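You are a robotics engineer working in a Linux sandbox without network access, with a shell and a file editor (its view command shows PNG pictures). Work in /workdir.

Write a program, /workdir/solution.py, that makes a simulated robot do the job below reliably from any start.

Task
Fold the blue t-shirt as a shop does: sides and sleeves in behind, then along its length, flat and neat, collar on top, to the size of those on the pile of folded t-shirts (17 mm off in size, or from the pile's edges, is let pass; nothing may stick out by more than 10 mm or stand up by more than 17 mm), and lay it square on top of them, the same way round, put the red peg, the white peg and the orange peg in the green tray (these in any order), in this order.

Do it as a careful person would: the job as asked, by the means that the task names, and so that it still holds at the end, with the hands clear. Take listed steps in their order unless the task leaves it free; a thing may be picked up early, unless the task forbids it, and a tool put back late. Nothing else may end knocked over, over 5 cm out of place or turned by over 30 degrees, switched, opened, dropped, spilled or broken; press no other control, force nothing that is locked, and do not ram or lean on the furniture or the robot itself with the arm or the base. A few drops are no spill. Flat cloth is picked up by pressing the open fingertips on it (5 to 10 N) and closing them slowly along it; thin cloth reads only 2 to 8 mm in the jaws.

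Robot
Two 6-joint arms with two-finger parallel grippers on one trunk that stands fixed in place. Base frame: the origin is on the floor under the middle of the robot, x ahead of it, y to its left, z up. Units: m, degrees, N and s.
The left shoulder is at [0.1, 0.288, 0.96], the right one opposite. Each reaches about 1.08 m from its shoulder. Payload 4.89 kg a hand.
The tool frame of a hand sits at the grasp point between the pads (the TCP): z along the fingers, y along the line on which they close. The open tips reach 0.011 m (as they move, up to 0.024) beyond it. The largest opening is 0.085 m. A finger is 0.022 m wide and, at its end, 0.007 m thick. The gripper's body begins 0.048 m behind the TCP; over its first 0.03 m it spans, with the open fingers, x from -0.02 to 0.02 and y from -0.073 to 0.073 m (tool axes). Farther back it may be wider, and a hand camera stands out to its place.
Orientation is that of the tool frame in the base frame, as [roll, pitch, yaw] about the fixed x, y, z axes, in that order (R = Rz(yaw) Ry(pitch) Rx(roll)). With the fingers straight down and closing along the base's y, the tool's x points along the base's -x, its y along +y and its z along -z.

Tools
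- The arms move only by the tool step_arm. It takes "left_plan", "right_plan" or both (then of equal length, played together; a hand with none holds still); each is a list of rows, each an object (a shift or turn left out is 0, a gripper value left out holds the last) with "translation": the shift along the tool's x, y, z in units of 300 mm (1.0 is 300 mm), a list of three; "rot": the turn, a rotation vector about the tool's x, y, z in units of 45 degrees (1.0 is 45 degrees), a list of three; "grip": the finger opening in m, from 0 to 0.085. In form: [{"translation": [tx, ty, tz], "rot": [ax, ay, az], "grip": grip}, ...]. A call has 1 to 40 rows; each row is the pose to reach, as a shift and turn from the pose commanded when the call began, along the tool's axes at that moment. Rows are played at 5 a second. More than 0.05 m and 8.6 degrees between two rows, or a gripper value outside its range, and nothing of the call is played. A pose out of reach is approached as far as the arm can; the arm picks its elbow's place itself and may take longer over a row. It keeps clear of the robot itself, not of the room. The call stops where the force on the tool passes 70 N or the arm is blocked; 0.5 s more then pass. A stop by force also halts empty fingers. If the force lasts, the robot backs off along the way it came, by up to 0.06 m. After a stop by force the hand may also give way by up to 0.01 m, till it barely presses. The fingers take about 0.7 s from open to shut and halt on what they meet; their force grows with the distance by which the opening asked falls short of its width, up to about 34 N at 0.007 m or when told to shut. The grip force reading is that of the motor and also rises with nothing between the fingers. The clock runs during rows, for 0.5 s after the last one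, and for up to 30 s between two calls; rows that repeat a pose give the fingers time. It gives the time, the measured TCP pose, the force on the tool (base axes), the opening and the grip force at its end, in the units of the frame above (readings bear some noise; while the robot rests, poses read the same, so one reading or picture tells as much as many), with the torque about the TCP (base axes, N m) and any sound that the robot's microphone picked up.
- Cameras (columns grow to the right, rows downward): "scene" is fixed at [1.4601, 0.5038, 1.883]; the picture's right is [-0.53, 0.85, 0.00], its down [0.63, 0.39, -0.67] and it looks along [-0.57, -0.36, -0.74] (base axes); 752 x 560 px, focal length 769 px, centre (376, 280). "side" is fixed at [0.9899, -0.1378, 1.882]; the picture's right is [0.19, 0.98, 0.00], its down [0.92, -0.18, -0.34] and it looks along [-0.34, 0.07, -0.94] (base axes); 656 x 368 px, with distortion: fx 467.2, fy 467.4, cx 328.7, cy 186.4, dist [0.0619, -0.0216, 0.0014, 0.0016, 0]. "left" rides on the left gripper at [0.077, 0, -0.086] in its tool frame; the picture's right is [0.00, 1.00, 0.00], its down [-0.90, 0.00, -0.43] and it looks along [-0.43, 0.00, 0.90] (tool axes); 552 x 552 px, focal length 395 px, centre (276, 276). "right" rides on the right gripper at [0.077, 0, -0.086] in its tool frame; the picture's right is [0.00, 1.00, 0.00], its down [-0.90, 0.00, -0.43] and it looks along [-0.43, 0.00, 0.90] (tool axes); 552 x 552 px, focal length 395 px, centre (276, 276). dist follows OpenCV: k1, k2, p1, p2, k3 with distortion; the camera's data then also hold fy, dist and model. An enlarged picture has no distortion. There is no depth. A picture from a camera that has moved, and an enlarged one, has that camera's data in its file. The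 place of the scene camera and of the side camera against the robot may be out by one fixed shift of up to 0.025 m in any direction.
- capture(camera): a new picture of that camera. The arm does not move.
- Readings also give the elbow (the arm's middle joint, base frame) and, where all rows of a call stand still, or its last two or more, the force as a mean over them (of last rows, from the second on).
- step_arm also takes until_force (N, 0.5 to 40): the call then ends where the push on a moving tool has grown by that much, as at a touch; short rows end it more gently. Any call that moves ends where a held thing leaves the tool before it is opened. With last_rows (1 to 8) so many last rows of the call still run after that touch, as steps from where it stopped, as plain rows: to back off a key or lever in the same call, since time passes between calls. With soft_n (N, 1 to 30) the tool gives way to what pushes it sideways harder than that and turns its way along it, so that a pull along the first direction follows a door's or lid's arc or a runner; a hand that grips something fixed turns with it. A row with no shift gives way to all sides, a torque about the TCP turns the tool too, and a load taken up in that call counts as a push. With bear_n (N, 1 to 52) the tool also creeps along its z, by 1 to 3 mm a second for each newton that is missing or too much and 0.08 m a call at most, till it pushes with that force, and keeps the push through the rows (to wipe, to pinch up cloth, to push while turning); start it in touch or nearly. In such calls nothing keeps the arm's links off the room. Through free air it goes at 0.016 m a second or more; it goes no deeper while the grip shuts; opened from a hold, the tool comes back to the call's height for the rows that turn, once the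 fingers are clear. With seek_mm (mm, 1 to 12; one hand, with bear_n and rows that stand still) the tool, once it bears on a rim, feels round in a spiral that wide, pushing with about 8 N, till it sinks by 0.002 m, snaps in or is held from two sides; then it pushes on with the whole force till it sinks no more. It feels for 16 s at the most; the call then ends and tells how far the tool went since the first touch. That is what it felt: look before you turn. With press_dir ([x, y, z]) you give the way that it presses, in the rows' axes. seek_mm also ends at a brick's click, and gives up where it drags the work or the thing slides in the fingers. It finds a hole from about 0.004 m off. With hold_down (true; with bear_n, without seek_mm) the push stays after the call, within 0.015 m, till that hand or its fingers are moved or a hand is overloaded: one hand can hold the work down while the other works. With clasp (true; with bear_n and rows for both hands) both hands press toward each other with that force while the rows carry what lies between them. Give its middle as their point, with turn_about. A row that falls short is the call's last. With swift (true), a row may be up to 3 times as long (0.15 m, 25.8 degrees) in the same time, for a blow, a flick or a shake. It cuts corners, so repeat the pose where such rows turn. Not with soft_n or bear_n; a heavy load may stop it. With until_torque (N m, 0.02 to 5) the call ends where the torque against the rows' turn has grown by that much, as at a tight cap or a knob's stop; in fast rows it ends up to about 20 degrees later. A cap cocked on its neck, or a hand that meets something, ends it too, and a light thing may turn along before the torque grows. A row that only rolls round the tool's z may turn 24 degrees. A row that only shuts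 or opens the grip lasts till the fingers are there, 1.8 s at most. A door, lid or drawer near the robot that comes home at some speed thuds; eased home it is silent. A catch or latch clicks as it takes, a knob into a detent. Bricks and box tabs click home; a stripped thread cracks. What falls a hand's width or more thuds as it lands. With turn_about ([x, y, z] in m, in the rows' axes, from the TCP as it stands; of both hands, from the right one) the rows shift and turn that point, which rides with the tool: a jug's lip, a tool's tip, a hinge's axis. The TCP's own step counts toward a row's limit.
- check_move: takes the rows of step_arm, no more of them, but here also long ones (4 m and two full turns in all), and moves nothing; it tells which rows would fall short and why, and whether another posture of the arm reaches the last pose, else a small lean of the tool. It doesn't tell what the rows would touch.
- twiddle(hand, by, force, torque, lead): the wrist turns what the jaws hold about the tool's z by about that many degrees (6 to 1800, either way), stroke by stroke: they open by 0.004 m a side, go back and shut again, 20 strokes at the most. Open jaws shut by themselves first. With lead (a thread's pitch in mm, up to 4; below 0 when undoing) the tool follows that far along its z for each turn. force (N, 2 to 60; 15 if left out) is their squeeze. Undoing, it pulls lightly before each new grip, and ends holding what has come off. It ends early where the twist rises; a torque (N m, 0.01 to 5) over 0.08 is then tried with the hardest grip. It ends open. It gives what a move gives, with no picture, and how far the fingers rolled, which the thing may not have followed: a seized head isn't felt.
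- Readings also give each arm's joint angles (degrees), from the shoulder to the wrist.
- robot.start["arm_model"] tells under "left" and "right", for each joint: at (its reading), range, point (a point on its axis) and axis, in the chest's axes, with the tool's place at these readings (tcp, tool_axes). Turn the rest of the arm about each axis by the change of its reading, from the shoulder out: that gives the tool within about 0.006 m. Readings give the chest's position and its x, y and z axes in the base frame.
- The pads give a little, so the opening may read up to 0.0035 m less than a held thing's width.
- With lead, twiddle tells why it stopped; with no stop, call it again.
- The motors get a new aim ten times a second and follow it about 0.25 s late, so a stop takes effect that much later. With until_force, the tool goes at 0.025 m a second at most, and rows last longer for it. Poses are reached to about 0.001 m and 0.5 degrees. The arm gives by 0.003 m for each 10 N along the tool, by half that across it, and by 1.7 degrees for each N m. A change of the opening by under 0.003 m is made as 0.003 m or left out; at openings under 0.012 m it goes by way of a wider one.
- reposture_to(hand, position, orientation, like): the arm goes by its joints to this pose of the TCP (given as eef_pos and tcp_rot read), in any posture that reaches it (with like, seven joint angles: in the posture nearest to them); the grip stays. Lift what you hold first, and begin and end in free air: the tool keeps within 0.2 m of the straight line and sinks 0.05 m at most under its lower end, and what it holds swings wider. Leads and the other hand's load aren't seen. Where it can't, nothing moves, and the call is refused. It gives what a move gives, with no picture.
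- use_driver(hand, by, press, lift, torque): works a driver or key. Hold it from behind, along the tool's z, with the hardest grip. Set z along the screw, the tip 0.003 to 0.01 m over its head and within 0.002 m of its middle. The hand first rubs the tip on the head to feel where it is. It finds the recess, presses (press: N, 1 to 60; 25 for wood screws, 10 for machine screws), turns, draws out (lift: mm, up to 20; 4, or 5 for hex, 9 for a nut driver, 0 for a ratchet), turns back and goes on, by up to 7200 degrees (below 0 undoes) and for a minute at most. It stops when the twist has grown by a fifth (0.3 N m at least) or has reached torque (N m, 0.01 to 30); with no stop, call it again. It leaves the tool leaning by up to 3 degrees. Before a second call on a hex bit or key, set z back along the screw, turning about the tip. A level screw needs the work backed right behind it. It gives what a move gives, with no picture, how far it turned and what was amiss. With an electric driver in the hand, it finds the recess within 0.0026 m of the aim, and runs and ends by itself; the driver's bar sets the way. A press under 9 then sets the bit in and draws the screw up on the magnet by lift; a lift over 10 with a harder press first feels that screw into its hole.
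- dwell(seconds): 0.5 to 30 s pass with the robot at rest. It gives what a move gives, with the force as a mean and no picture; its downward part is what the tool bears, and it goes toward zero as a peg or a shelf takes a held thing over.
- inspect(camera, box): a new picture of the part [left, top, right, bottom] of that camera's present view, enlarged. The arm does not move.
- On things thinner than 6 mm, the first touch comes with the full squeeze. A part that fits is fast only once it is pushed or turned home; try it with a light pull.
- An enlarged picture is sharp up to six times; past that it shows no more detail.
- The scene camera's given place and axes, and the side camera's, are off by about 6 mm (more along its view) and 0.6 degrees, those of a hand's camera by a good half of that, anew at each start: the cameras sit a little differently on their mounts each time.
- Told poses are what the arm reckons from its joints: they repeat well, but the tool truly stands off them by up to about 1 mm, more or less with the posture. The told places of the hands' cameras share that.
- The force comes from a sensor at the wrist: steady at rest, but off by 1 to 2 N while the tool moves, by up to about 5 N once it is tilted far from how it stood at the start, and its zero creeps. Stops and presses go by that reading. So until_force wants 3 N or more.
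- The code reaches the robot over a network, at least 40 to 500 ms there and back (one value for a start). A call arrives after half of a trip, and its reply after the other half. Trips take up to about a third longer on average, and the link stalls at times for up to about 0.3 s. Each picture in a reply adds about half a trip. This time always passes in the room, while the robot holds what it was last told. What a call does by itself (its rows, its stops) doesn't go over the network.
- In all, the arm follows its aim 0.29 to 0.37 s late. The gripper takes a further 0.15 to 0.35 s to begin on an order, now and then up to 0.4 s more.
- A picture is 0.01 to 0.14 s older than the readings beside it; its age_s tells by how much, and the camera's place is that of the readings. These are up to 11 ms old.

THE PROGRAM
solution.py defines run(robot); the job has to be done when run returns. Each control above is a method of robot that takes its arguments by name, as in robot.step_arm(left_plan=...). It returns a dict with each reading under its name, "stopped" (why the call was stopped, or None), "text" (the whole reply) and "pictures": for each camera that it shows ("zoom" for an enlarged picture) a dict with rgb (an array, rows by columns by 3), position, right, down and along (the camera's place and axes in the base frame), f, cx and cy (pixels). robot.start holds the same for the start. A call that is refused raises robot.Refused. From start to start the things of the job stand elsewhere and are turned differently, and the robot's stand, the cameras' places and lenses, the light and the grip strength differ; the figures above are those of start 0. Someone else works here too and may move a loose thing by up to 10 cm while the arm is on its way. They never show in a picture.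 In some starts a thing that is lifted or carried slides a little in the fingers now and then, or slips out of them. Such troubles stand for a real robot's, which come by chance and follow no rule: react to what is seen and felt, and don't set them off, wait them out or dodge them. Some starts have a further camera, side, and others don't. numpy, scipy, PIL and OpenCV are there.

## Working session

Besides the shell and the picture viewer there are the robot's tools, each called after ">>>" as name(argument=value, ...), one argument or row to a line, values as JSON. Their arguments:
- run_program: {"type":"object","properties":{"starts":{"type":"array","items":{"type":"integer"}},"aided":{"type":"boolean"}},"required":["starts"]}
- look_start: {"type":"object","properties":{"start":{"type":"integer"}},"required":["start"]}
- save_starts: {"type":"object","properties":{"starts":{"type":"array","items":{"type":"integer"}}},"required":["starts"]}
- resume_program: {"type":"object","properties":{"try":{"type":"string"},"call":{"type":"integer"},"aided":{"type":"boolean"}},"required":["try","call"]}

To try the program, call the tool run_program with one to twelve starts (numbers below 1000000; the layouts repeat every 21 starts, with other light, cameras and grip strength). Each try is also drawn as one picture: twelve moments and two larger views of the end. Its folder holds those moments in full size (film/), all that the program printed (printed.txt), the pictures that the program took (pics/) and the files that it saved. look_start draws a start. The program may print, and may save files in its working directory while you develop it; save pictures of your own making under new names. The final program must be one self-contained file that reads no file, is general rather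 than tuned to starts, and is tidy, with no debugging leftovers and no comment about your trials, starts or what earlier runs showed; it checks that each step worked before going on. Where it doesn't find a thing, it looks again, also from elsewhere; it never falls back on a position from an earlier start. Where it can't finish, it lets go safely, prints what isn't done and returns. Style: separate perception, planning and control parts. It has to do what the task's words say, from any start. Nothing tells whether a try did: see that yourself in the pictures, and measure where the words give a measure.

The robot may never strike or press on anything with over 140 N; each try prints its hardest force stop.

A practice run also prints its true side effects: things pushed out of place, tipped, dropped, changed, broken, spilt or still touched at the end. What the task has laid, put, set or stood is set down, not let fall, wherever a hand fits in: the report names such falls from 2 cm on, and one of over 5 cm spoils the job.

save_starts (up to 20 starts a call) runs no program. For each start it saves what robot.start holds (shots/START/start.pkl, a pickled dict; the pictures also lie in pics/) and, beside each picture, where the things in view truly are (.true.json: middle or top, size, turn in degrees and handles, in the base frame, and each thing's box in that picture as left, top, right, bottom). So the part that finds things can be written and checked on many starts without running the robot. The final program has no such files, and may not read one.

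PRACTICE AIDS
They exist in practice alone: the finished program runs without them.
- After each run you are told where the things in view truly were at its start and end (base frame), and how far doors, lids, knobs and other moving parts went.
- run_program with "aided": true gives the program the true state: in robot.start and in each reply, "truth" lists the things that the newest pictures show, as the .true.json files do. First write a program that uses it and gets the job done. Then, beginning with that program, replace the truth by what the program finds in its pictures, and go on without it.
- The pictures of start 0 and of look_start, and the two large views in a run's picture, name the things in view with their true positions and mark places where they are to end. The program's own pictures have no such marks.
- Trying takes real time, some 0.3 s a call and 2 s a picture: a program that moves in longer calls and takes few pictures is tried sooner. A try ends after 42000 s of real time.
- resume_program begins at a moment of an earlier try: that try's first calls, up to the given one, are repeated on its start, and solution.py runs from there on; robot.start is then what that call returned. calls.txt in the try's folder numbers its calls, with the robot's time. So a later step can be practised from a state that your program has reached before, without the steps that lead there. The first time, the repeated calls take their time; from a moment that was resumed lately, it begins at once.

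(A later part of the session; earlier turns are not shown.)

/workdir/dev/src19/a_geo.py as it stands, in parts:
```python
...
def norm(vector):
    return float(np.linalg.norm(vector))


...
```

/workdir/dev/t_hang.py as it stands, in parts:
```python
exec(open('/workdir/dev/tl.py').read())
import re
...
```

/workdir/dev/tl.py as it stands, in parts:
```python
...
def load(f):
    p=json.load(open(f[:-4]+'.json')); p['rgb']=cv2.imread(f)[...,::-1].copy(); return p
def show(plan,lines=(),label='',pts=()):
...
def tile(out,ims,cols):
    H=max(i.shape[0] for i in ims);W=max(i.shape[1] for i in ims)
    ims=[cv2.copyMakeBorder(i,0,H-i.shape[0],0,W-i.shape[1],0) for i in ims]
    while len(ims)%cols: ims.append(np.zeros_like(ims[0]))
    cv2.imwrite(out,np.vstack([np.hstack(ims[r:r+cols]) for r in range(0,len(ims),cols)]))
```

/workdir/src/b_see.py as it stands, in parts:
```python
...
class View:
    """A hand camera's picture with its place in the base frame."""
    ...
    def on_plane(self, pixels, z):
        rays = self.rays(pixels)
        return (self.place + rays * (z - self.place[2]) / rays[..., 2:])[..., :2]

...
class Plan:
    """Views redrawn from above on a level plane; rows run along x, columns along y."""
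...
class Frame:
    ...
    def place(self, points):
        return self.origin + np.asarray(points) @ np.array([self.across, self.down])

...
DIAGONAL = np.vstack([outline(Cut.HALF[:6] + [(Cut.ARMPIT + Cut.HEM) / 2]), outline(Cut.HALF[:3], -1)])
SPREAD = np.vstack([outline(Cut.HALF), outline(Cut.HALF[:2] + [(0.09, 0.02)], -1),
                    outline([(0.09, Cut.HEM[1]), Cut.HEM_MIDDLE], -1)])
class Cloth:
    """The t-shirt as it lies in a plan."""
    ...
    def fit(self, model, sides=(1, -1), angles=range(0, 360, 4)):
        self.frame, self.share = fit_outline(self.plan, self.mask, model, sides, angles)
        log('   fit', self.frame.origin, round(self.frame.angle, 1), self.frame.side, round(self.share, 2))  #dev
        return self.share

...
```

```bash
cd /workdir && cat dev/lg.sh dev/last.sh dev/pl.py dev/t_fit.py dev/fake.py; ls runs | tail -12; for s in 21 25 34 37 27 30 31 23 28 32 29 39; do echo $s $(ls runs/019_start$s | grep -E 'state|one|strip' | grep png | tr '\n' ' '); done
```

```text
#!/bin/bash
# lg.sh run_start from-pattern [width]
sed -n "/$2/,\$p" /workdir/runs/$1/log.txt | sed -E 's/own \[\[.*\]\] neck//; s/the force on the tool changed by as much as was asked.*/TOUCH/; s/; the commanded pose.*//; s/ R[0-9]+//; s/  +/ /g; s/\[ /[/g; s/ \]/]/g' | cut -c1-${3:-200}
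#!/bin/bash
# last.sh cols size [globs]: log (short) and montage of the newest run
cd /workdir; date; R=$(ls runs | tail -1); C=$1; S=$2; shift; shift
dev/lg.sh $R '#' 400 | grep -vE '^(left|right)_' | sed -E "s/'XXX'/neck/; s/'//g; s/ F\[[^]]*\]//g" | grep -vE '^#[0-9]+ t[0-9]+\+[0-9.]+ [0-9]+r $' | cut -c1-330
F=""; for g in "$@"; do F="$F $(ls runs/$R/$g 2>/dev/null)"; done
python dev/mont.py tmp/m.png $C $S $F
"""pl.py cols step half files...: top-down views"""
import sys; sys.path.insert(0,'/workdir/dev')
from t_fit import *
import os
cols,step,half=int(sys.argv[1]),float(sys.argv[2])/1000,float(sys.argv[3]); ims=[]
for f in sys.argv[4:]:
    if not os.path.exists(f): continue
    p=load(f); v=View(p); t=p.get('truth'); c=v.on_plane(v.centre,0.745)
    if t and norm(np.array(t['centre'][:2])-c)<0.2: c=t['centre']
    z=0.79 if 'pile' in f else 0.745
    plan=Plan([v],c,z,half,step); im=show(plan,label=f.split('/')[-2].replace('start','')+' '+f.split('/')[-1][:-4])
    if t:
        for k,q in enumerate(t['own_corners']+[t['neck']]):
            r,cc=im.shape[0]-(np.array(q[:2])-plan.corner)/step; cv2.putText(im,'0123n'[k],(int(cc)-4,int(r)+4),0,0.4,(0,255,255),1)
    ims.append(im)
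tile('/workdir/tmp/a.png',ims,cols)
import sys,json,time
exec(open('/workdir/dev/a_geo.py').read()); exec(open('/workdir/dev/b_see.py').read()); exec(open('/workdir/dev/b2_things.py').read())
def load(f):
    p=json.load(open(f[:-4]+'.json')); p['rgb']=cv2.imread(f)[...,::-1].copy(); return p
def show(plan,lines=(),label='',pts=()):
    o=plan.rgb.astype('f4'); o=np.clip(255*(o/np.percentile(o.max(-1),90)*0.85)**0.85,0,255).astype('u1')[...,::-1].copy()
    o[~plan.seen]//=2
    for L,c in lines:
        for p in L:
            r,cc=(p-plan.corner)/plan.step; cv2.circle(o,(int(round(cc)),int(round(r))),0,c,-1)
    for p in pts:
        r,cc=(np.array(p[:2])-plan.corner)/plan.step; cv2.drawMarker(o,(int(round(cc)),int(round(r))),(0,0,255),0,7,1)
    o=o[::-1,::-1].copy(); cv2.putText(o,label,(3,13),0,0.42,(0,0,0),3);cv2.putText(o,label,(3,13),0,0.42,(0,255,255),1); return o
def tile(out,ims,cols):
    H=max(i.shape[0] for i in ims);W=max(i.shape[1] for i in ims)
    ims=[cv2.copyMakeBorder(i,0,H-i.shape[0],0,W-i.shape[1],0) for i in ims]
    while len(ims)%cols: ims.append(np.zeros_like(ims[0]))
    cv2.imwrite(out,np.vstack([np.hstack(ims[r:r+cols]) for r in range(0,len(ims),cols)]))
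if __name__=='__main__':
    ims=[]
    for f in sys.argv[2:]:
        p=load(f); plan=Plan([View(p)],p['truth']['centre'],0.745); m=shirt_mask(plan); t=time.time()
        model=globals()[sys.argv[1]+'_model'](); fr,s=fit_outline(plan,m,model)
        print(f,fr.origin,fr.angle,fr.side,s,time.time()-t)
        ims.append(show(plan,[(fr.place(model[:,:2]),(255,255,255))],f'{f.split("/")[-2]} {s:.2f}'))
    tile('/workdir/tmp/a.png',ims,3)
"""dry run: checks row limits and reach without the simulator"""
import sys,pickle,os,json
os.chdir('/workdir/tmp')
src=open('/workdir/solution.py').read(); G={}; exec(src,G); globals().update({k:v for k,v in G.items() if not k.startswith('__')})
class Fake:
    class Refused(Exception): pass
    def __init__(s,n):
        s.start=pickle.load(open(f'/workdir/shots/{n}/start.pkl','rb')); s.state=dict(s.start); s.n=0
        T=[]
        for c in ('scene','left','right'):
            d=json.load(open(f'/workdir/shots/{n}/pics/000_{c}.true.json')); T+=d if isinstance(d,list) else d.get('things',d)
        s.start['truth']=T
    def step_arm(s,**kw):
        s.n+=1; k=3 if kw.get('swift') else 1; st=s.state=dict(s.state); st['stopped']=None
        for h in HANDS:
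            if h+'_plan' not in kw: continue
            p0=np.array(st[h+'_eef_pos']); R0=Rotation.from_euler('xyz',st[h+'_tcp_rot'],degrees=True).as_matrix(); p,R=p0,R0
            rows=kw[h+'_plan']
            if kw.get("until_force",99)<=4: rows=rows[:max(1,len(rows)*2//3)]; st["stopped"]="force"
            for i,r in enumerate(rows):
                p1=p0+R0@np.array(r['translation'])*0.3; R1=R0@turned(np.array(r['rot'])*45)
                if norm(p1-p)>0.05*k or angle_between(R,R1)>8.6*k: print('  LIMIT',s.n,h,i,norm(p1-p),angle_between(R,R1))
                if not reachable(h,pose_from_axes(p1+PAD_END*R1[:,2],R1,0),-0.004): print('  REACH',s.n,h,i,pose_from_axes(p1+PAD_END*R1[:,2],R1,0))
                p,R=p1,R1
                if 'grip' in r: st[h+'_gripper_width']=max(r['grip'],0.003)
            st[h+'_eef_pos']=p.tolist(); st[h+'_tcp_rot']=Rotation.from_matrix(R).as_euler('xyz',degrees=True).tolist()
        st['clock']+=0.2*len(rows)+0.9
        return st
    def capture(s,camera): return {'pictures':s.start['pictures']}
019_start32
019_start34
019_start37
019_start39
020_start29
021_start29
022_start29
023_start29
024_start29
025_start29
026_start29
027_start29
21 v039_state.png v092_state.png v116_state.png v154_state.png v197_state.png v222_state.png v255_state.png v278_state.png
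25 v048_state.png v093_state.png v107_state.png v120_state.png v133_one.png v144_strip.png
34 v056_state.png v109_state.png v137_state.png v170_state.png v198_state.png v231_state.png v254_state.png v268_state.png
37 v050_state.png v108_state.png v121_one.png v136_state.png v150_state.png v163_one.png v178_state.png v191_state.png v204_one.png v219_state.png v232_state.png v246_one.png
27 v050_state.png v108_state.png v122_state.png v145_state.png v158_state.png v172_state.png v197_state.png v220_state.png
30 v041_state.png v109_state.png v124_state.png v139_state.png v162_state.png v190_state.png v231_state.png v246_state.png
31 v047_state.png v088_state.png v101_state.png v114_one.png v123_strip.png
23 v039_state.png v092_state.png v116_state.png v139_state.png v162_state.png v185_state.png v199_state.png v201_state.png v229_state.png
28 v050_state.png v103_state.png v118_state.png v131_one.png v141_strip.png
32 v027_state.png v063_state.png v189_state.png v217_state.png v219_state.png v242_state.png v245_state.png
29 v050_state.png v103_state.png v126_state.png v140_state.png v153_one.png v164_strip.png
39 v039_state.png v087_state.png v100_state.png v114_one.png v123_strip.png
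```

View /workdir/start0/pics/000_scene.png

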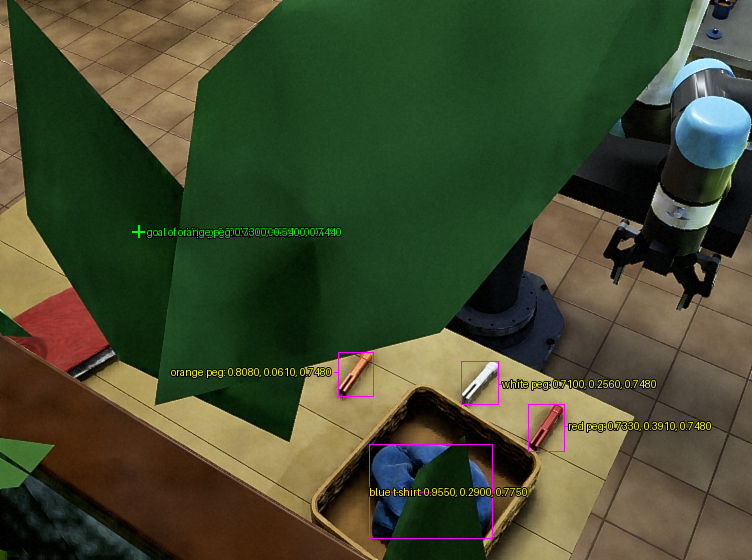

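```bash
cd /workdir && cat > dev/t_state.py <<'EOF'
"""t_state.py cols files: states with fits"""
exec(open('/workdir/dev/tl.py').read())
def log(*a): pass
def cloth_of(f):
    p=load(f); v=View(p,np.array(p.get('gains',1.0))); t=p.get('truth'); c=v.on_plane(v.centre,0.745)
    if t and norm(np.array(t['centre'][:2])-c)<0.25: c=np.array(t['centre'][:2])
    plan=Plan([v],c,0.744,0.32,0.002); return Cloth(plan,True),t
if __name__=='__main__':
    ims=[]
    for f in sys.argv[2:]:
        cl,t=cloth_of(f); plan=cl.plan; lines=[]; lab=f.split('/')[-2].replace('start','')[4:]+' '+f.split('/')[-1][1:4]
        for name,m,col in (('S',SPREAD,(255,255,255)),('D',DIAGONAL,(0,255,0))):
            s=cl.fit(m); lab+=f' {name}{s:.2f}@{cl.frame.angle:.0f}'
            lines.append((cl.frame.place(m[:,:2]),col))
        im=show(plan,lines,lab)
        if t:
            for k,q in enumerate(t['own_corners']+[t['neck']]):
                r,cc=im.shape[0]-(np.array(q[:2])-plan.corner)/plan.step; cv2.putText(im,'0123n'[k],(int(cc)-4,int(r)+4),0,0.45,(0,255,255),1)
        ims.append(im)
    tile('/workdir/tmp/a.png',ims,int(sys.argv[1]))
EOF
F=""; for s in 21 25 34 37 27; do F="$F $(ls runs/019_start$s/*state.png | tail -n +2)"; done; time python dev/t_state.py 6 $F
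```

```text
real	0m36.661s
user	0m35.691s
sys	0m0.362s
```

View /workdir/tmp/a.png

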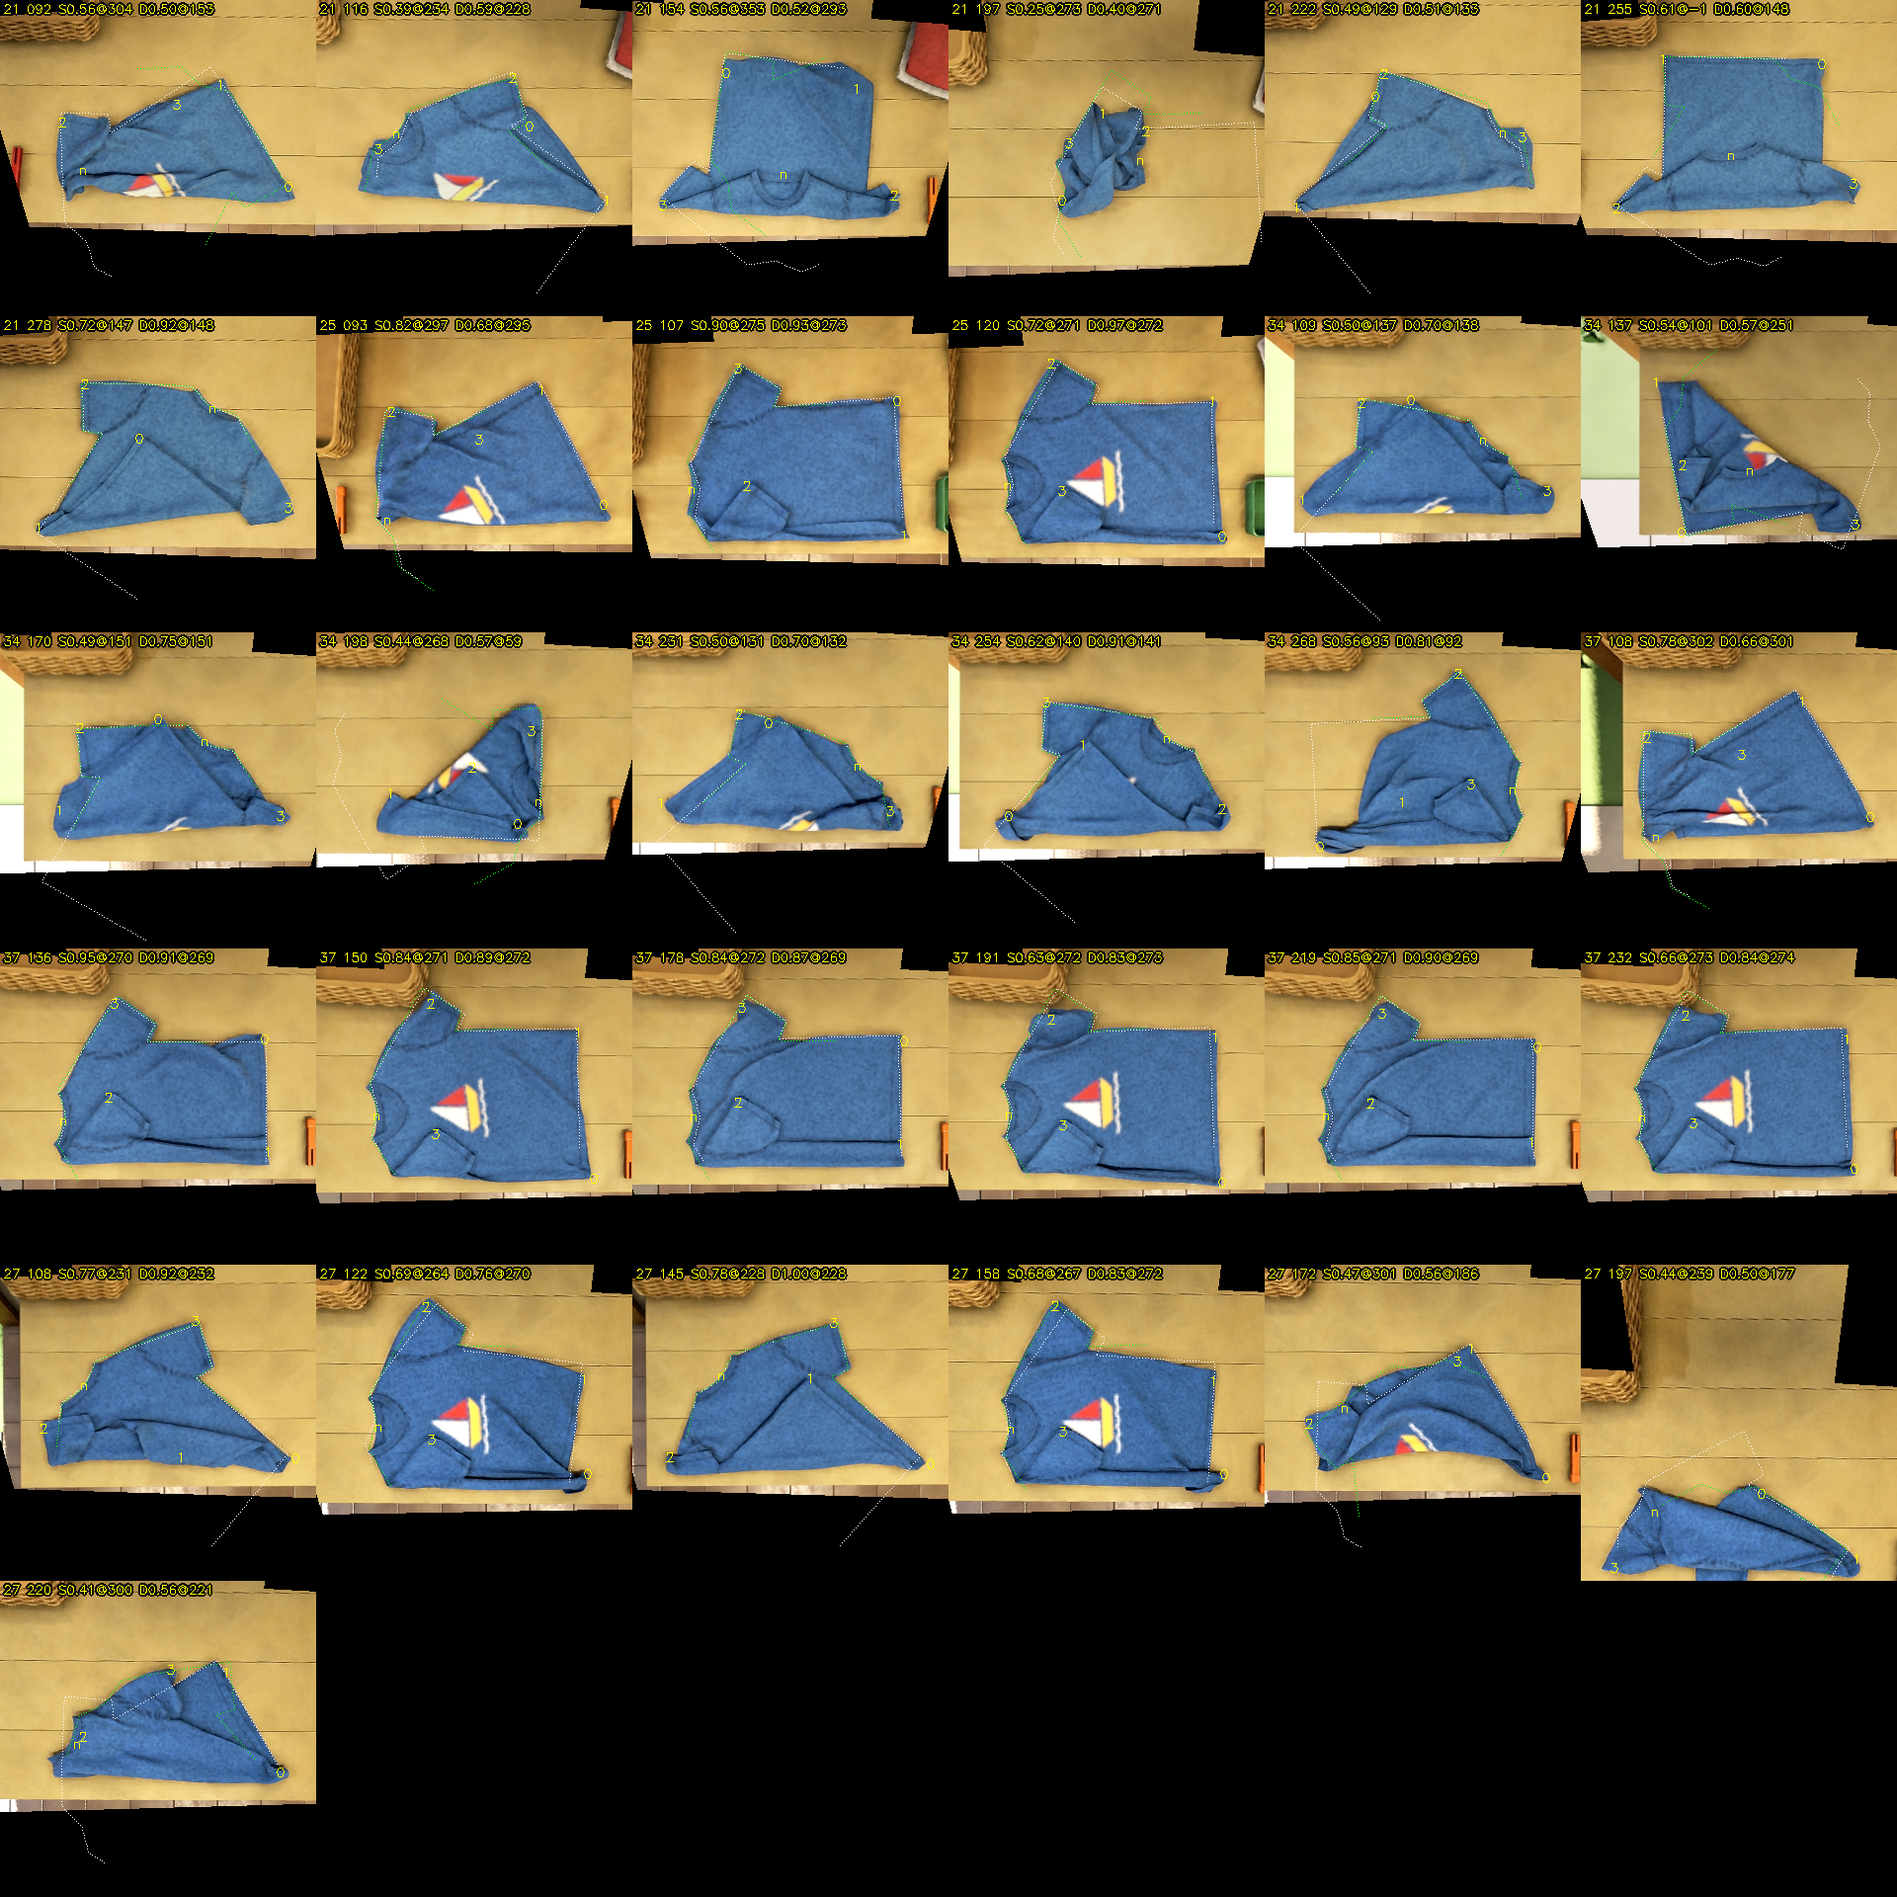

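```bash
cd /workdir && F=""; for s in 30 31 23 28 32 29 39; do F="$F $(ls runs/019_start$s/*state.png | tail -n +2)"; done; python dev/t_state.py 6 $F
```

```text
(no output)
```

View /workdir/tmp/a.png

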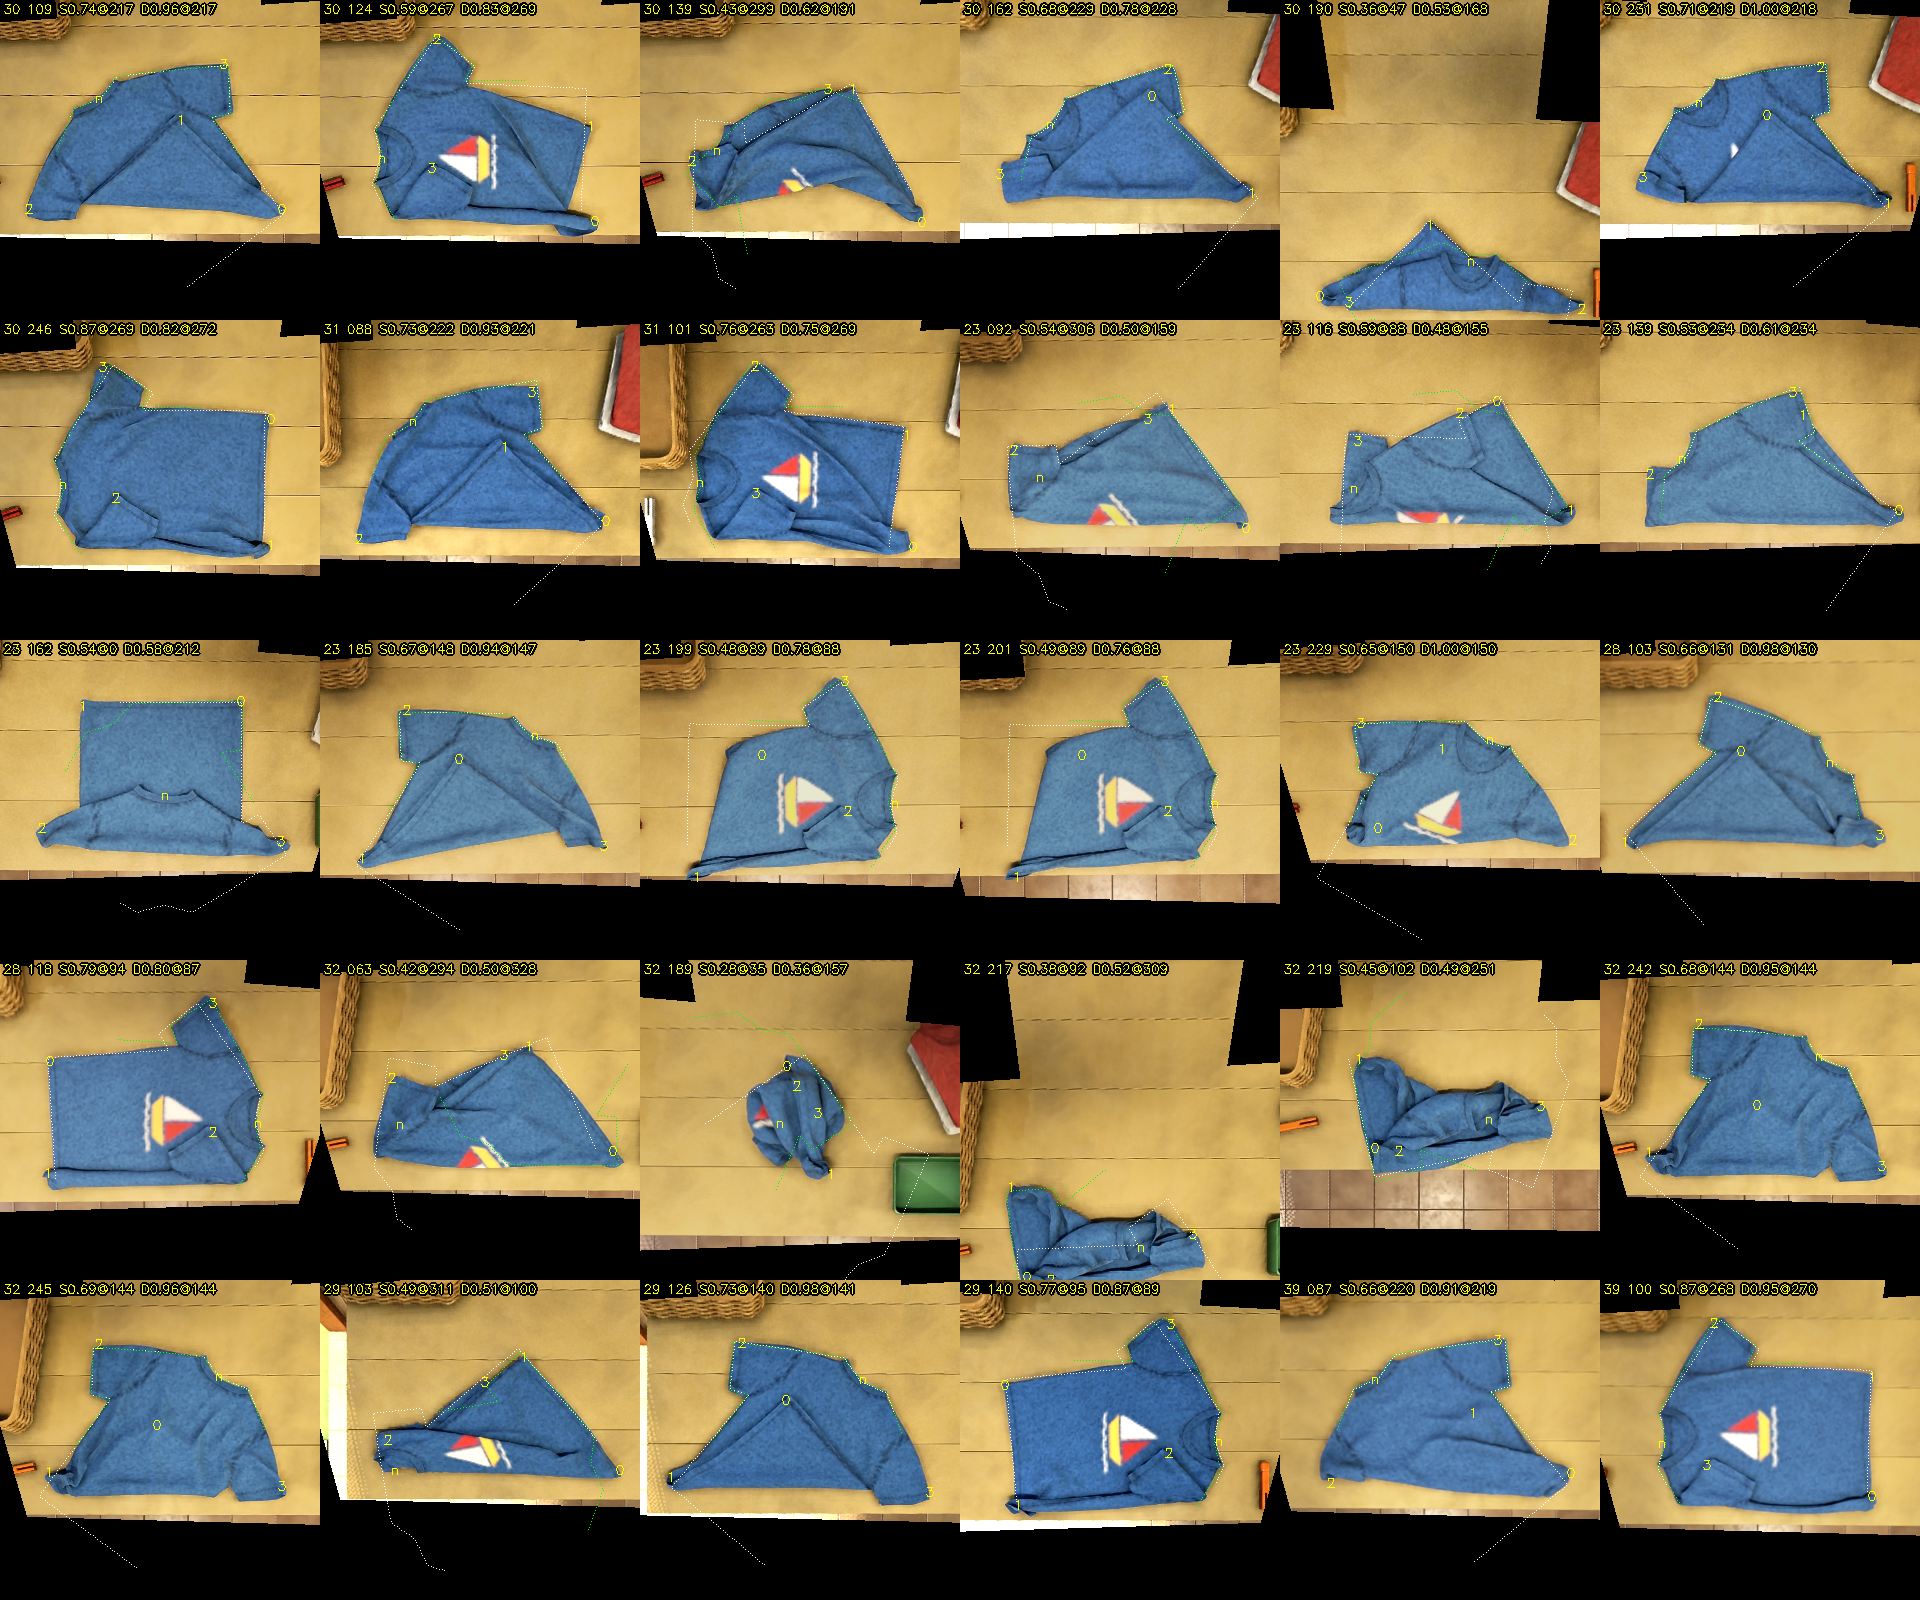

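```bash
cd /workdir && for s in 21 25 34 37 27 30 31 23 28 32 29 39; do echo "== $s"; python - <<EOF
import re
L=open('runs/019_start$s/log.txt').read().split('\n'); out=[]
for i,l in enumerate(L):
    if 'lowest' in l:
        m=re.findall(r'-?\d+\.\d*',l)
        if 'None' in l: out.append('None'); continue
        w=''
        for l2 in L[i+1:i+5]:
            if ' 1r ' in l2: w=re.findall(r'w([\d.]+)',l2)[0]; break
        out.append(f'({m[0]},{m[1]},{m[2]}|{m[3]},{m[4]})w{w}')
    elif 'span' in l: out.append('S'+l.split()[1][:5])
    elif 'TROUBLE' in l: out.append('T:'+l[8:50])
    elif 'state' in l: out.append('\n  '+l.split()[0])
print(' '.join(out))
EOF
done
```

```text
== 21
== 25

  #48 (0.785,0.04,0.894|0.,-0.002)w0.0004 (0.787,0.042,0.893|0.003,-0.003)w0.0024 (0.696,0.11,0.917|0.008,-0.013)w0.0032 S0.477 
  #93 S0.376 
  #107 S0.385 
  #120 S0.406
== 34

  #56 (0.745,-0.003,0.944|-0.,0.003)w (0.738,0.002,0.874|0.003,0.006)w0.0029 (0.77,0.038,0.91|-0.003,-0.005)w0.0029 S0.503 
  #109 (0.751,-0.071,1.052|0.003,0.007)w (0.709,-0.108,0.855|0.005,0.013)w0.0032 S0.328 
  #137 None None (0.718,-0.12,0.85|-0.002,0.018)w0.0016 S0.482 
  #170 (0.729,-0.062,1.048|0.002,0.001)w (0.673,0.043,0.899|0.008,-0.018)w0.0504 S0.270 
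  #198 None None (0.729,-0.009,0.832|0.009,0.009)w0.0029 S0.481 
  #231 (0.712,-0.021,0.923|-0.009,-0.003)w0.0501 S0.449 
  #254 S0.372 
  #268 S0.43
== 37

  #50 (0.756,-0.028,0.873|0.014,-0.003)w0.0028 None None (0.707,0.055,0.859|0.008,-0.012)w0.0032 S0.457 
  #108 S0.402 T:the t-shirt was not pinched 
  #136 S0.398 
  #150 S0.398 T:the t-shirt was not pinched 
  #178 S0.385 
  #191 S0.405 T:the t-shirt was not pinched 
  #219 S0.378 
  #232 S0.401 T:the t-shirt was not pinched
== 27

  #50 (0.742,-0.03,0.999|-0.003,-0.014)w (0.729,-0.027,0.86|0.011,-0.01)w0.0027 (0.742,0.06,0.958|-0.004,-0.016)w (0.689,0.052,0.873|0.014,-0.005)w0.0037 S0.440 
  #108 S0.379 
  #122 (0.673,-0.037,0.856|0.017,0.007)w0.0027 S0.493 
  #145 S0.377 
  #158 S0.430 
  #172 (0.665,-0.034,0.877|0.011,0.003)w0.0037 S0.499 
  #197 (0.665,0.03,0.921|0.008,0.)w0.05 S0.430 
  #220 (0.659,-0.004,0.894|0.015,0.001)w0.0503 S0.480
== 30

  #41 None None (0.722,-0.003,0.794|0.015,0.002)w (0.73,-0.004,0.868|0.013,-0.004)w0.0037 (0.711,0.079,0.961|-0.007,-0.014)w (0.705,0.083,0.87|-0.,-0.016)w0.0499 S0.468 
  #109 S0.383 
  #124 S0.43 
  #139 (0.778,0.057,0.888|-0.009,-0.015)w0.0037 S0.487 
  #162 None (0.714,0.006,0.855|0.003,-0.01)w0.0023 S0.508 
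  #190 (0.75,0.069,0.865|-0.006,-0.01)w0.0 (0.75,0.069,0.864|-0.005,-0.01)w0.0 (0.748,0.072,0.866|-0.007,-0.01)w0.0032 S0.511 
  #231 S0.390 
  #246 S0.380
== 31

  #47 (0.73,-0.017,0.852|0.012,-0.006)w0.0033 (0.721,-0.035,0.962|0.002,0.011)w (0.721,0.09,0.881|-0.006,-0.014)w0.0504 S0.471 
  #88 S0.376 
  #101 S0.406
== 23

  #39 (0.801,-0.014,0.882|0.012,-0.006)w0.0036 (0.752,0.06,0.951|-0.001,-0.005)w (0.722,0.051,0.874|0.,-0.003)w0.0016 S0.474 
  #92 (0.687,0.012,0.92|0.008,0.012)w0.0504 S0.444 
  #116 (0.692,0.019,0.886|0.016,-0.004)w0.0496 S0.464 
  #139 (0.706,0.052,0.918|-0.002,-0.012)w0.0036 S0.430 
  #162 (0.748,-0.083,0.869|-0.006,0.017)w0.0024 S0.521 
  #185 S0.381 
  #199 
  #201 (0.721,0.058,0.944|0.019,-0.005)w (0.719,0.06,0.869|0.015,-0.007)w0.0036 S0.420 
  #229 S0.356 T:the t-shirt slipped out of the fingers
== 28

  #50 (0.811,0.062,0.945|0.002,-0.012)w (0.805,0.068,0.864|0.003,0.002)w0.0028 (0.808,0.079,0.933|-0.007,-0.017)w0.0028 S0.501 
  #103 S0.394 
  #118 S0.395
== 32
== 29

  #50 (0.737,-0.021,0.873|0.015,0.007)w0.0032 (0.758,0.009,0.951|0.003,-0.011)w (0.685,0.027,0.88|0.01,0.008)w0.0044 S0.444 
  #103 (0.698,-0.06,0.874|-0.003,0.015)w0.0025 S0.508 
  #126 S0.383 
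  #140 S0.405
== 39

  #39 (0.791,-0.023,0.888|-0.002,-0.008)w0.0029 (0.678,0.016,0.933|0.018,0.004)w0.0504 S0.498 
  #87 S0.388 
  #100 S0.401Traceback (most recent call last):
  File "<stdin>", line 10, in <module>
IndexError: list index out of range
Traceback (most recent call last):
  File "<stdin>", line 10, in <module>
IndexError: list index out of range
```

```bash
cd /workdir && dev/lg.sh 019_start32 '#63 PIC' 170 | grep -vE 'PIC (left|right) hang' | head -60; echo; dev/lg.sh 019_start21 '#154 PIC' 170 | grep -vE 'PIC (left|right) hang'| head -40
```

```text
#63 PIC left state [0.757, 0.315, 0.742] top 0.772
 fit [0.616 0.34] 294.3 1 0.42
 fit [0.704 0.143] 328.5 -1 0.5
#64 t109+3.3 5r | l [0.894 0.06 0.805] [-15 0 0] F[0.1 -0.3 0.5] w0.0403 
#65 t112+3.0 3r | l [0.895 0.061 0.749] [-15 0 0] F[-0.5 -0.4 0.4] w0.0403 
#66 t113+1.0 1r | l [0.895 0.061 0.746] [-15 0 0] F[-0.2 0.3 3.9] w0.0403 
#67 t114+1.0 1r | l [0.895 0.061 0.746] [-15 0 0] F[-0.5 0.2 5.2] w0.0403 
#68 t116+2.7 1r | l [0.895 0.06 0.747] [-15 0 -1] F[-0.3 -1.3 6.6] w0.0052 
#69 t118+2.0 6r | l [0.843 0.061 1.04] [-24 39 -18] F[3.1 0. -1.2] w0.0047 
#70 t119+0.9 1r 
#71 t122+2.8 10r | l [0.769 0.061 1.37] [-27 62 -32] F[4.5 0.3 -1.4] w0.0047 
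#72 t124+2.4 8r | r [0.726 -0.104 0.952] [76 13 54] F[-1.7 -1.2 -1.] w0.0853 
#74 t126+1.9 5r | r [0.619 -0.022 0.951] [29 49 27] F[-1.8 -1. 0.3] w0.0853 
 lowest (array([0.767, 0.019, 0.907]), array([-0.001, 0.004]))
#76 t128+1.8 1r | r [0.702 -0.017 0.92] [32 59 37] F[-2.5 -1.2 -0.4] w0.0499 
#77 t130+1.8 5r | r [0.779 0.031 0.92] [32 59 37] F[-2.8 -1.8 0.5] w0.0499 
#78 t132+1.6 1r | r [0.779 0.031 0.92] [32 59 37] F[-2.8 -1.8 0.5] w0.0 
#79 t133+1.1 2r | r [0.702 -0.016 0.92] [32 59 37] F[-2.7 -1.6 -0.6] w0.0499 
#80 t134+1.6 4r | l [0.768 0.061 1.369] [-27 62 -32] F[4.8 -0.2 -1.7] w0.0047 
#81 t136+1.6 4r | r [0.612 -0.009 0.951] [24 51 23] F[-2.1 -1.1 0.3] w0.0853 
#83 t138+1.9 5r | r [0.706 -0.098 0.951] [69 20 52] F[-1.2 -1.2 -0.7] w0.0853 
 lowest (array([0.799, 0.029, 0.903]), array([-0.005, 0.005]))
#85 t139+1.5 3r | r [0.73 -0.005 0.917] [31 60 36] F[-2.5 -2. -0.1] w0.0499 
#86 t141+1.8 5r | r [0.807 0.042 0.916] [31 60 36] F[-3.2 -2. -0.1] w0.0499 
#87 t147+5.7 1r | r [0.807 0.042 0.916] [31 60 36] F[-3.3 -2. -0.1] w0.0008 
#88 t149+1.9 2r | r [0.731 -0.005 0.916] [31 60 36] F[-2.2 -1.4 0.4] w0.0499 
#89 t150+1.6 4r | l [0.768 0.061 1.37] [-27 62 -32] F[5. 0.3 -1.9] w0.0047 
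#90 t152+1.8 5r | r [0.726 -0.104 0.951] [76 13 55] F[-0.8 -1.1 -1.6] w0.0853 
#92 t154+1.9 5r | r [0.619 -0.022 0.952] [29 49 27] F[-1.8 -1.1 0.4] w0.0853 
 lowest (array([0.792, 0.027, 0.904]), array([-0.004, 0.004]))
#94 t156+2.0 2r | r [0.723 -0.008 0.917] [31 60 37] F[-2.9 -1.3 0.1] w0.0499 
#95 t158+1.8 5r | r [0.8 0.039 0.917] [31 60 37] F[-3.1 -2.4 -0.3] w0.0499 
#96 t164+5.8 1r | r [0.8 0.039 0.917] [31 60 37] F[-3. -2.5 -0.5] w0.0016 
#97 t166+2.5 9r | l [0.847 0.33 1.139] [-7 51 -6] F[4.1 0.7 -1.3] w0.0047 | r [0.846 -0.086 1.142] [23 47 20] F[-2.1 -1.1 0.1] w0.0 
TROUBLE the t-shirt slipped out of the fingers
#98 PIC scene trouble [0.804, 0.397, 0.742] top 1.156
#99 t168+2.3 7r 
#100 t171+2.8 10r | l [0.769 0.06 1.37] [-27 62 -32] F[5. 0.2 -1.9] w0.0047 
#101 t174+2.4 8r | r [0.726 -0.104 0.951] [76 13 54] F[-1.1 -1.5 -0.9] w0.0853 
#103 t176+1.9 5r | r [0.619 -0.022 0.952] [29 49 27] F[-1.8 -1.7 -0.1] w0.0853 
 lowest (array([0.791, 0.018, 0.903]), array([-0.005, 0.007]))
#105 t177+1.3 2r | r [0.721 -0.014 0.916] [31 60 36] F[-3.2 -1.7 0.7] w0.0504 
#106 t179+1.8 5r | r [0.8 0.032 0.916] [31 60 36] F[-2.7 -1.7 -0.1] w0.0504 
#107 t180+1.5 1r | r [0.8 0.032 0.916] [31 60 36] F[-2.9 -1.7 0.] w0.0 
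#108 t181+1.2 2r | r [0.722 -0.014 0.916] [31 60 36] F[-2.6 -1.2 0.1] w0.0504 
#109 t183+1.6 4r | l [0.768 0.061 1.37] [-27 62 -32] F[4.7 0. -1.7] w0.0047 
#110 t184+1.5 4r | r [0.612 -0.009 0.951] [24 51 23] F[-2.2 -1.4 0.5] w0.0853 
#112 t186+1.9 5r | r [0.706 -0.098 0.951] [69 20 52] F[-2.5 -1.3 -0.7] w0.0853 
 lowest (array([0.788, 0.027, 0.902]), array([-0.003, 0.004]))
#114 t188+1.6 3r | r [0.722 -0.009 0.916] [32 59 37] F[-2.7 -2.5 0.2] w0.0504 
#115 t190+1.8 5r | r [0.798 0.038 0.915] [32 60 37] F[-3.1 -1.8 -0.1] w0.0504 
#116 t195+5.7 1r | r [0.798 0.038 0.915] [32 60 37] F[-3.2 -1.9 -0.1] w0.0 
#117 t197+1.4 3r | r [0.722 -0.009 0.916] [31 60 37] F[-2.2 -1.3 0.2] w0.0504 
#118 t198+1.6 4r | l [0.768 0.061 1.369] [-27 62 -32] F[4.4 0.3 -1.8] w0.0047 
#119 t200+1.8 5r | r [0.726 -0.104 0.952] [76 14 54] F[-0.9 -1.7 -1.4] w0.0853 
#121 t202+1.9 5r | r [0.619 -0.022 0.951] [29 49 28] F[-1.4 -1.9 -0.1] w0.0853 
 lowest (array([0.792, 0.022, 0.902]), array([-0.005, 0.006]))
#123 t203+1.3 2r | r [0.722 -0.011 0.915] [31 60 36] F[-2.1 -1. 0.6] w0.0504 
#124 t205+1.8 5r | r [0.8 0.036 0.915] [31 60 36] F[-3.2 -1.5 0.3] w0.0504 
#125 t211+5.7 1r | r [0.8 0.036 0.915] [31 60 36] F[-3. -1.6 0.4] w0.0013 

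#154 PIC right state [0.753, -0.076, 0.746] top 0.776
 fit [0.562 -0.06] 352.6 1 0.56
 fit [0.732 0.048] 292.6 1 0.52
#155 t289+4.3 6r | r [0.969 -0.061 0.806] [-7 18 -2] F[0.5 -0.5 -0.3] w0.0405 
#156 t292+3.1 3r | r [0.969 -0.061 0.749] [-7 18 -2] F[0.7 -1.3 -0.1] w0.0405 
#157 t293+1.1 1r | r [0.97 -0.061 0.748] [-7 18 -2] F[-1.5 -0.8 5.9] w0.0408 
#158 t299+5.8 1r | r [0.97 -0.061 0.75] [-7 18 -2] F[1.4 0.8 8.1] w0.0043 
#159 t301+2.1 6r | r [0.919 -0.059 1.035] [23 39 16] F[2. -0.7 -2.7] w0.0041 
#160 t302+1.0 1r 
#161 t305+2.9 10r | r [0.769 -0.001 1.37] [30 60 36] F[3.3 0.4 -4.1] w0.0041 
#162 t307+2.5 8r | l [0.719 0.16 0.95] [-72 17 -54] F[0.9 3.4 -2.1] w0.0853 
#164 t309+2.2 5r | l [0.618 0.072 0.951] [-25 50 -24] F[2.3 3.5 -1.] w0.0853 
 lowest (array([0.831, -0.091, 0.966]), array([0.003, 0.011]))
#166 t312+2.2 5r | r [0.769 -0.001 1.274] [30 55 32] F[3. -0.1 -2.9] w0.0041 
#167 t313+1.5 3r | l [0.612 0.058 0.951] [-20 52 -20] F[1.9 3.6 -0.9] w0.0853 
#169 t315+2.2 5r | l [0.7 0.152 0.951] [-65 23 -51] F[1. 3.4 -2.] w0.0853 
 lowest None
#171 t318+2.3 5r | r [0.77 -0. 1.193] [30 48 29] F[2.8 -0.3 -3.1] w0.0041 
#172 t319+1.4 3r | l [0.719 0.16 0.951] [-72 17 -54] F[0.6 3.5 -2.1] w0.0853 
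#174 t321+2.2 5r | l [0.617 0.072 0.951] [-25 51 -24] F[2.3 3.8 -0.9] w0.0853 
 lowest (array([0.77 , -0.022, 0.795]), array([0.002, -0.012]))
#176 t324+2.3 5r | r [0.769 -0.001 1.268] [30 54 32] F[3.8 0.2 -3.8] w0.0041 
#177 t325+1.4 3r | l [0.612 0.058 0.951] [-20 53 -20] F[2.1 4.1 -1.] w0.0853 
#179 t327+2.2 5r | l [0.7 0.153 0.95] [-65 23 -51] F[1. 3.7 -2.3] w0.0853 
 lowest None
#181 t329+2.3 5r | r [0.77 -0. 1.188] [30 48 28] F[2.9 0.3 -3.1] w0.0041 
#182 t331+1.5 3r | l [0.719 0.16 0.95] [-72 17 -54] F[0.6 3.5 -2.2] w0.0853 
#184 t333+2.2 5r | l [0.618 0.072 0.951] [-25 51 -24] F[1.9 4. -0.9] w0.0853 
 lowest (array([0.771, -0.022, 0.79]), array([0.001, -0.012]))
#186 t335+2.3 5r | r [0.769 -0.001 1.267] [30 54 32] F[3.1 -0.4 -4.] w0.0041 
#187 t337+1.4 3r | l [0.612 0.058 0.951] [-20 53 -20] F[2.1 3.9 -0.9] w0.0853 
#189 t339+2.2 5r | l [0.699 0.153 0.951] [-65 23 -51] F[1.1 3.5 -2.] w0.0853 
 lowest None
#191 t342+2.6 6r 
#192 t345+3.5 13r | r [0.77 0.002 0.8] [30 26 15] F[2.5 -0.6 -2.4] w0.0041 
#193 t346+1.4 3r | r [0.771 0.002 0.804] [30 26 16] F[1.9 -0.6 -2.4] w0.0275 
#194 t348+1.1 1r | r [0.749 -0.011 0.834] [30 26 16] F[2.3 -0.4 -1.6] w0.0281 
TROUBLE the lowest tip of the t-shirt was not caught
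#195 PIC scene trouble [0.841, -0.078, 0.764] top 0.83
#196 t351+3.2 5r | r [0.756 -0.069 1.195] [1 4 9] F[1.5 -0.5 -0.2] w0.0848 
```

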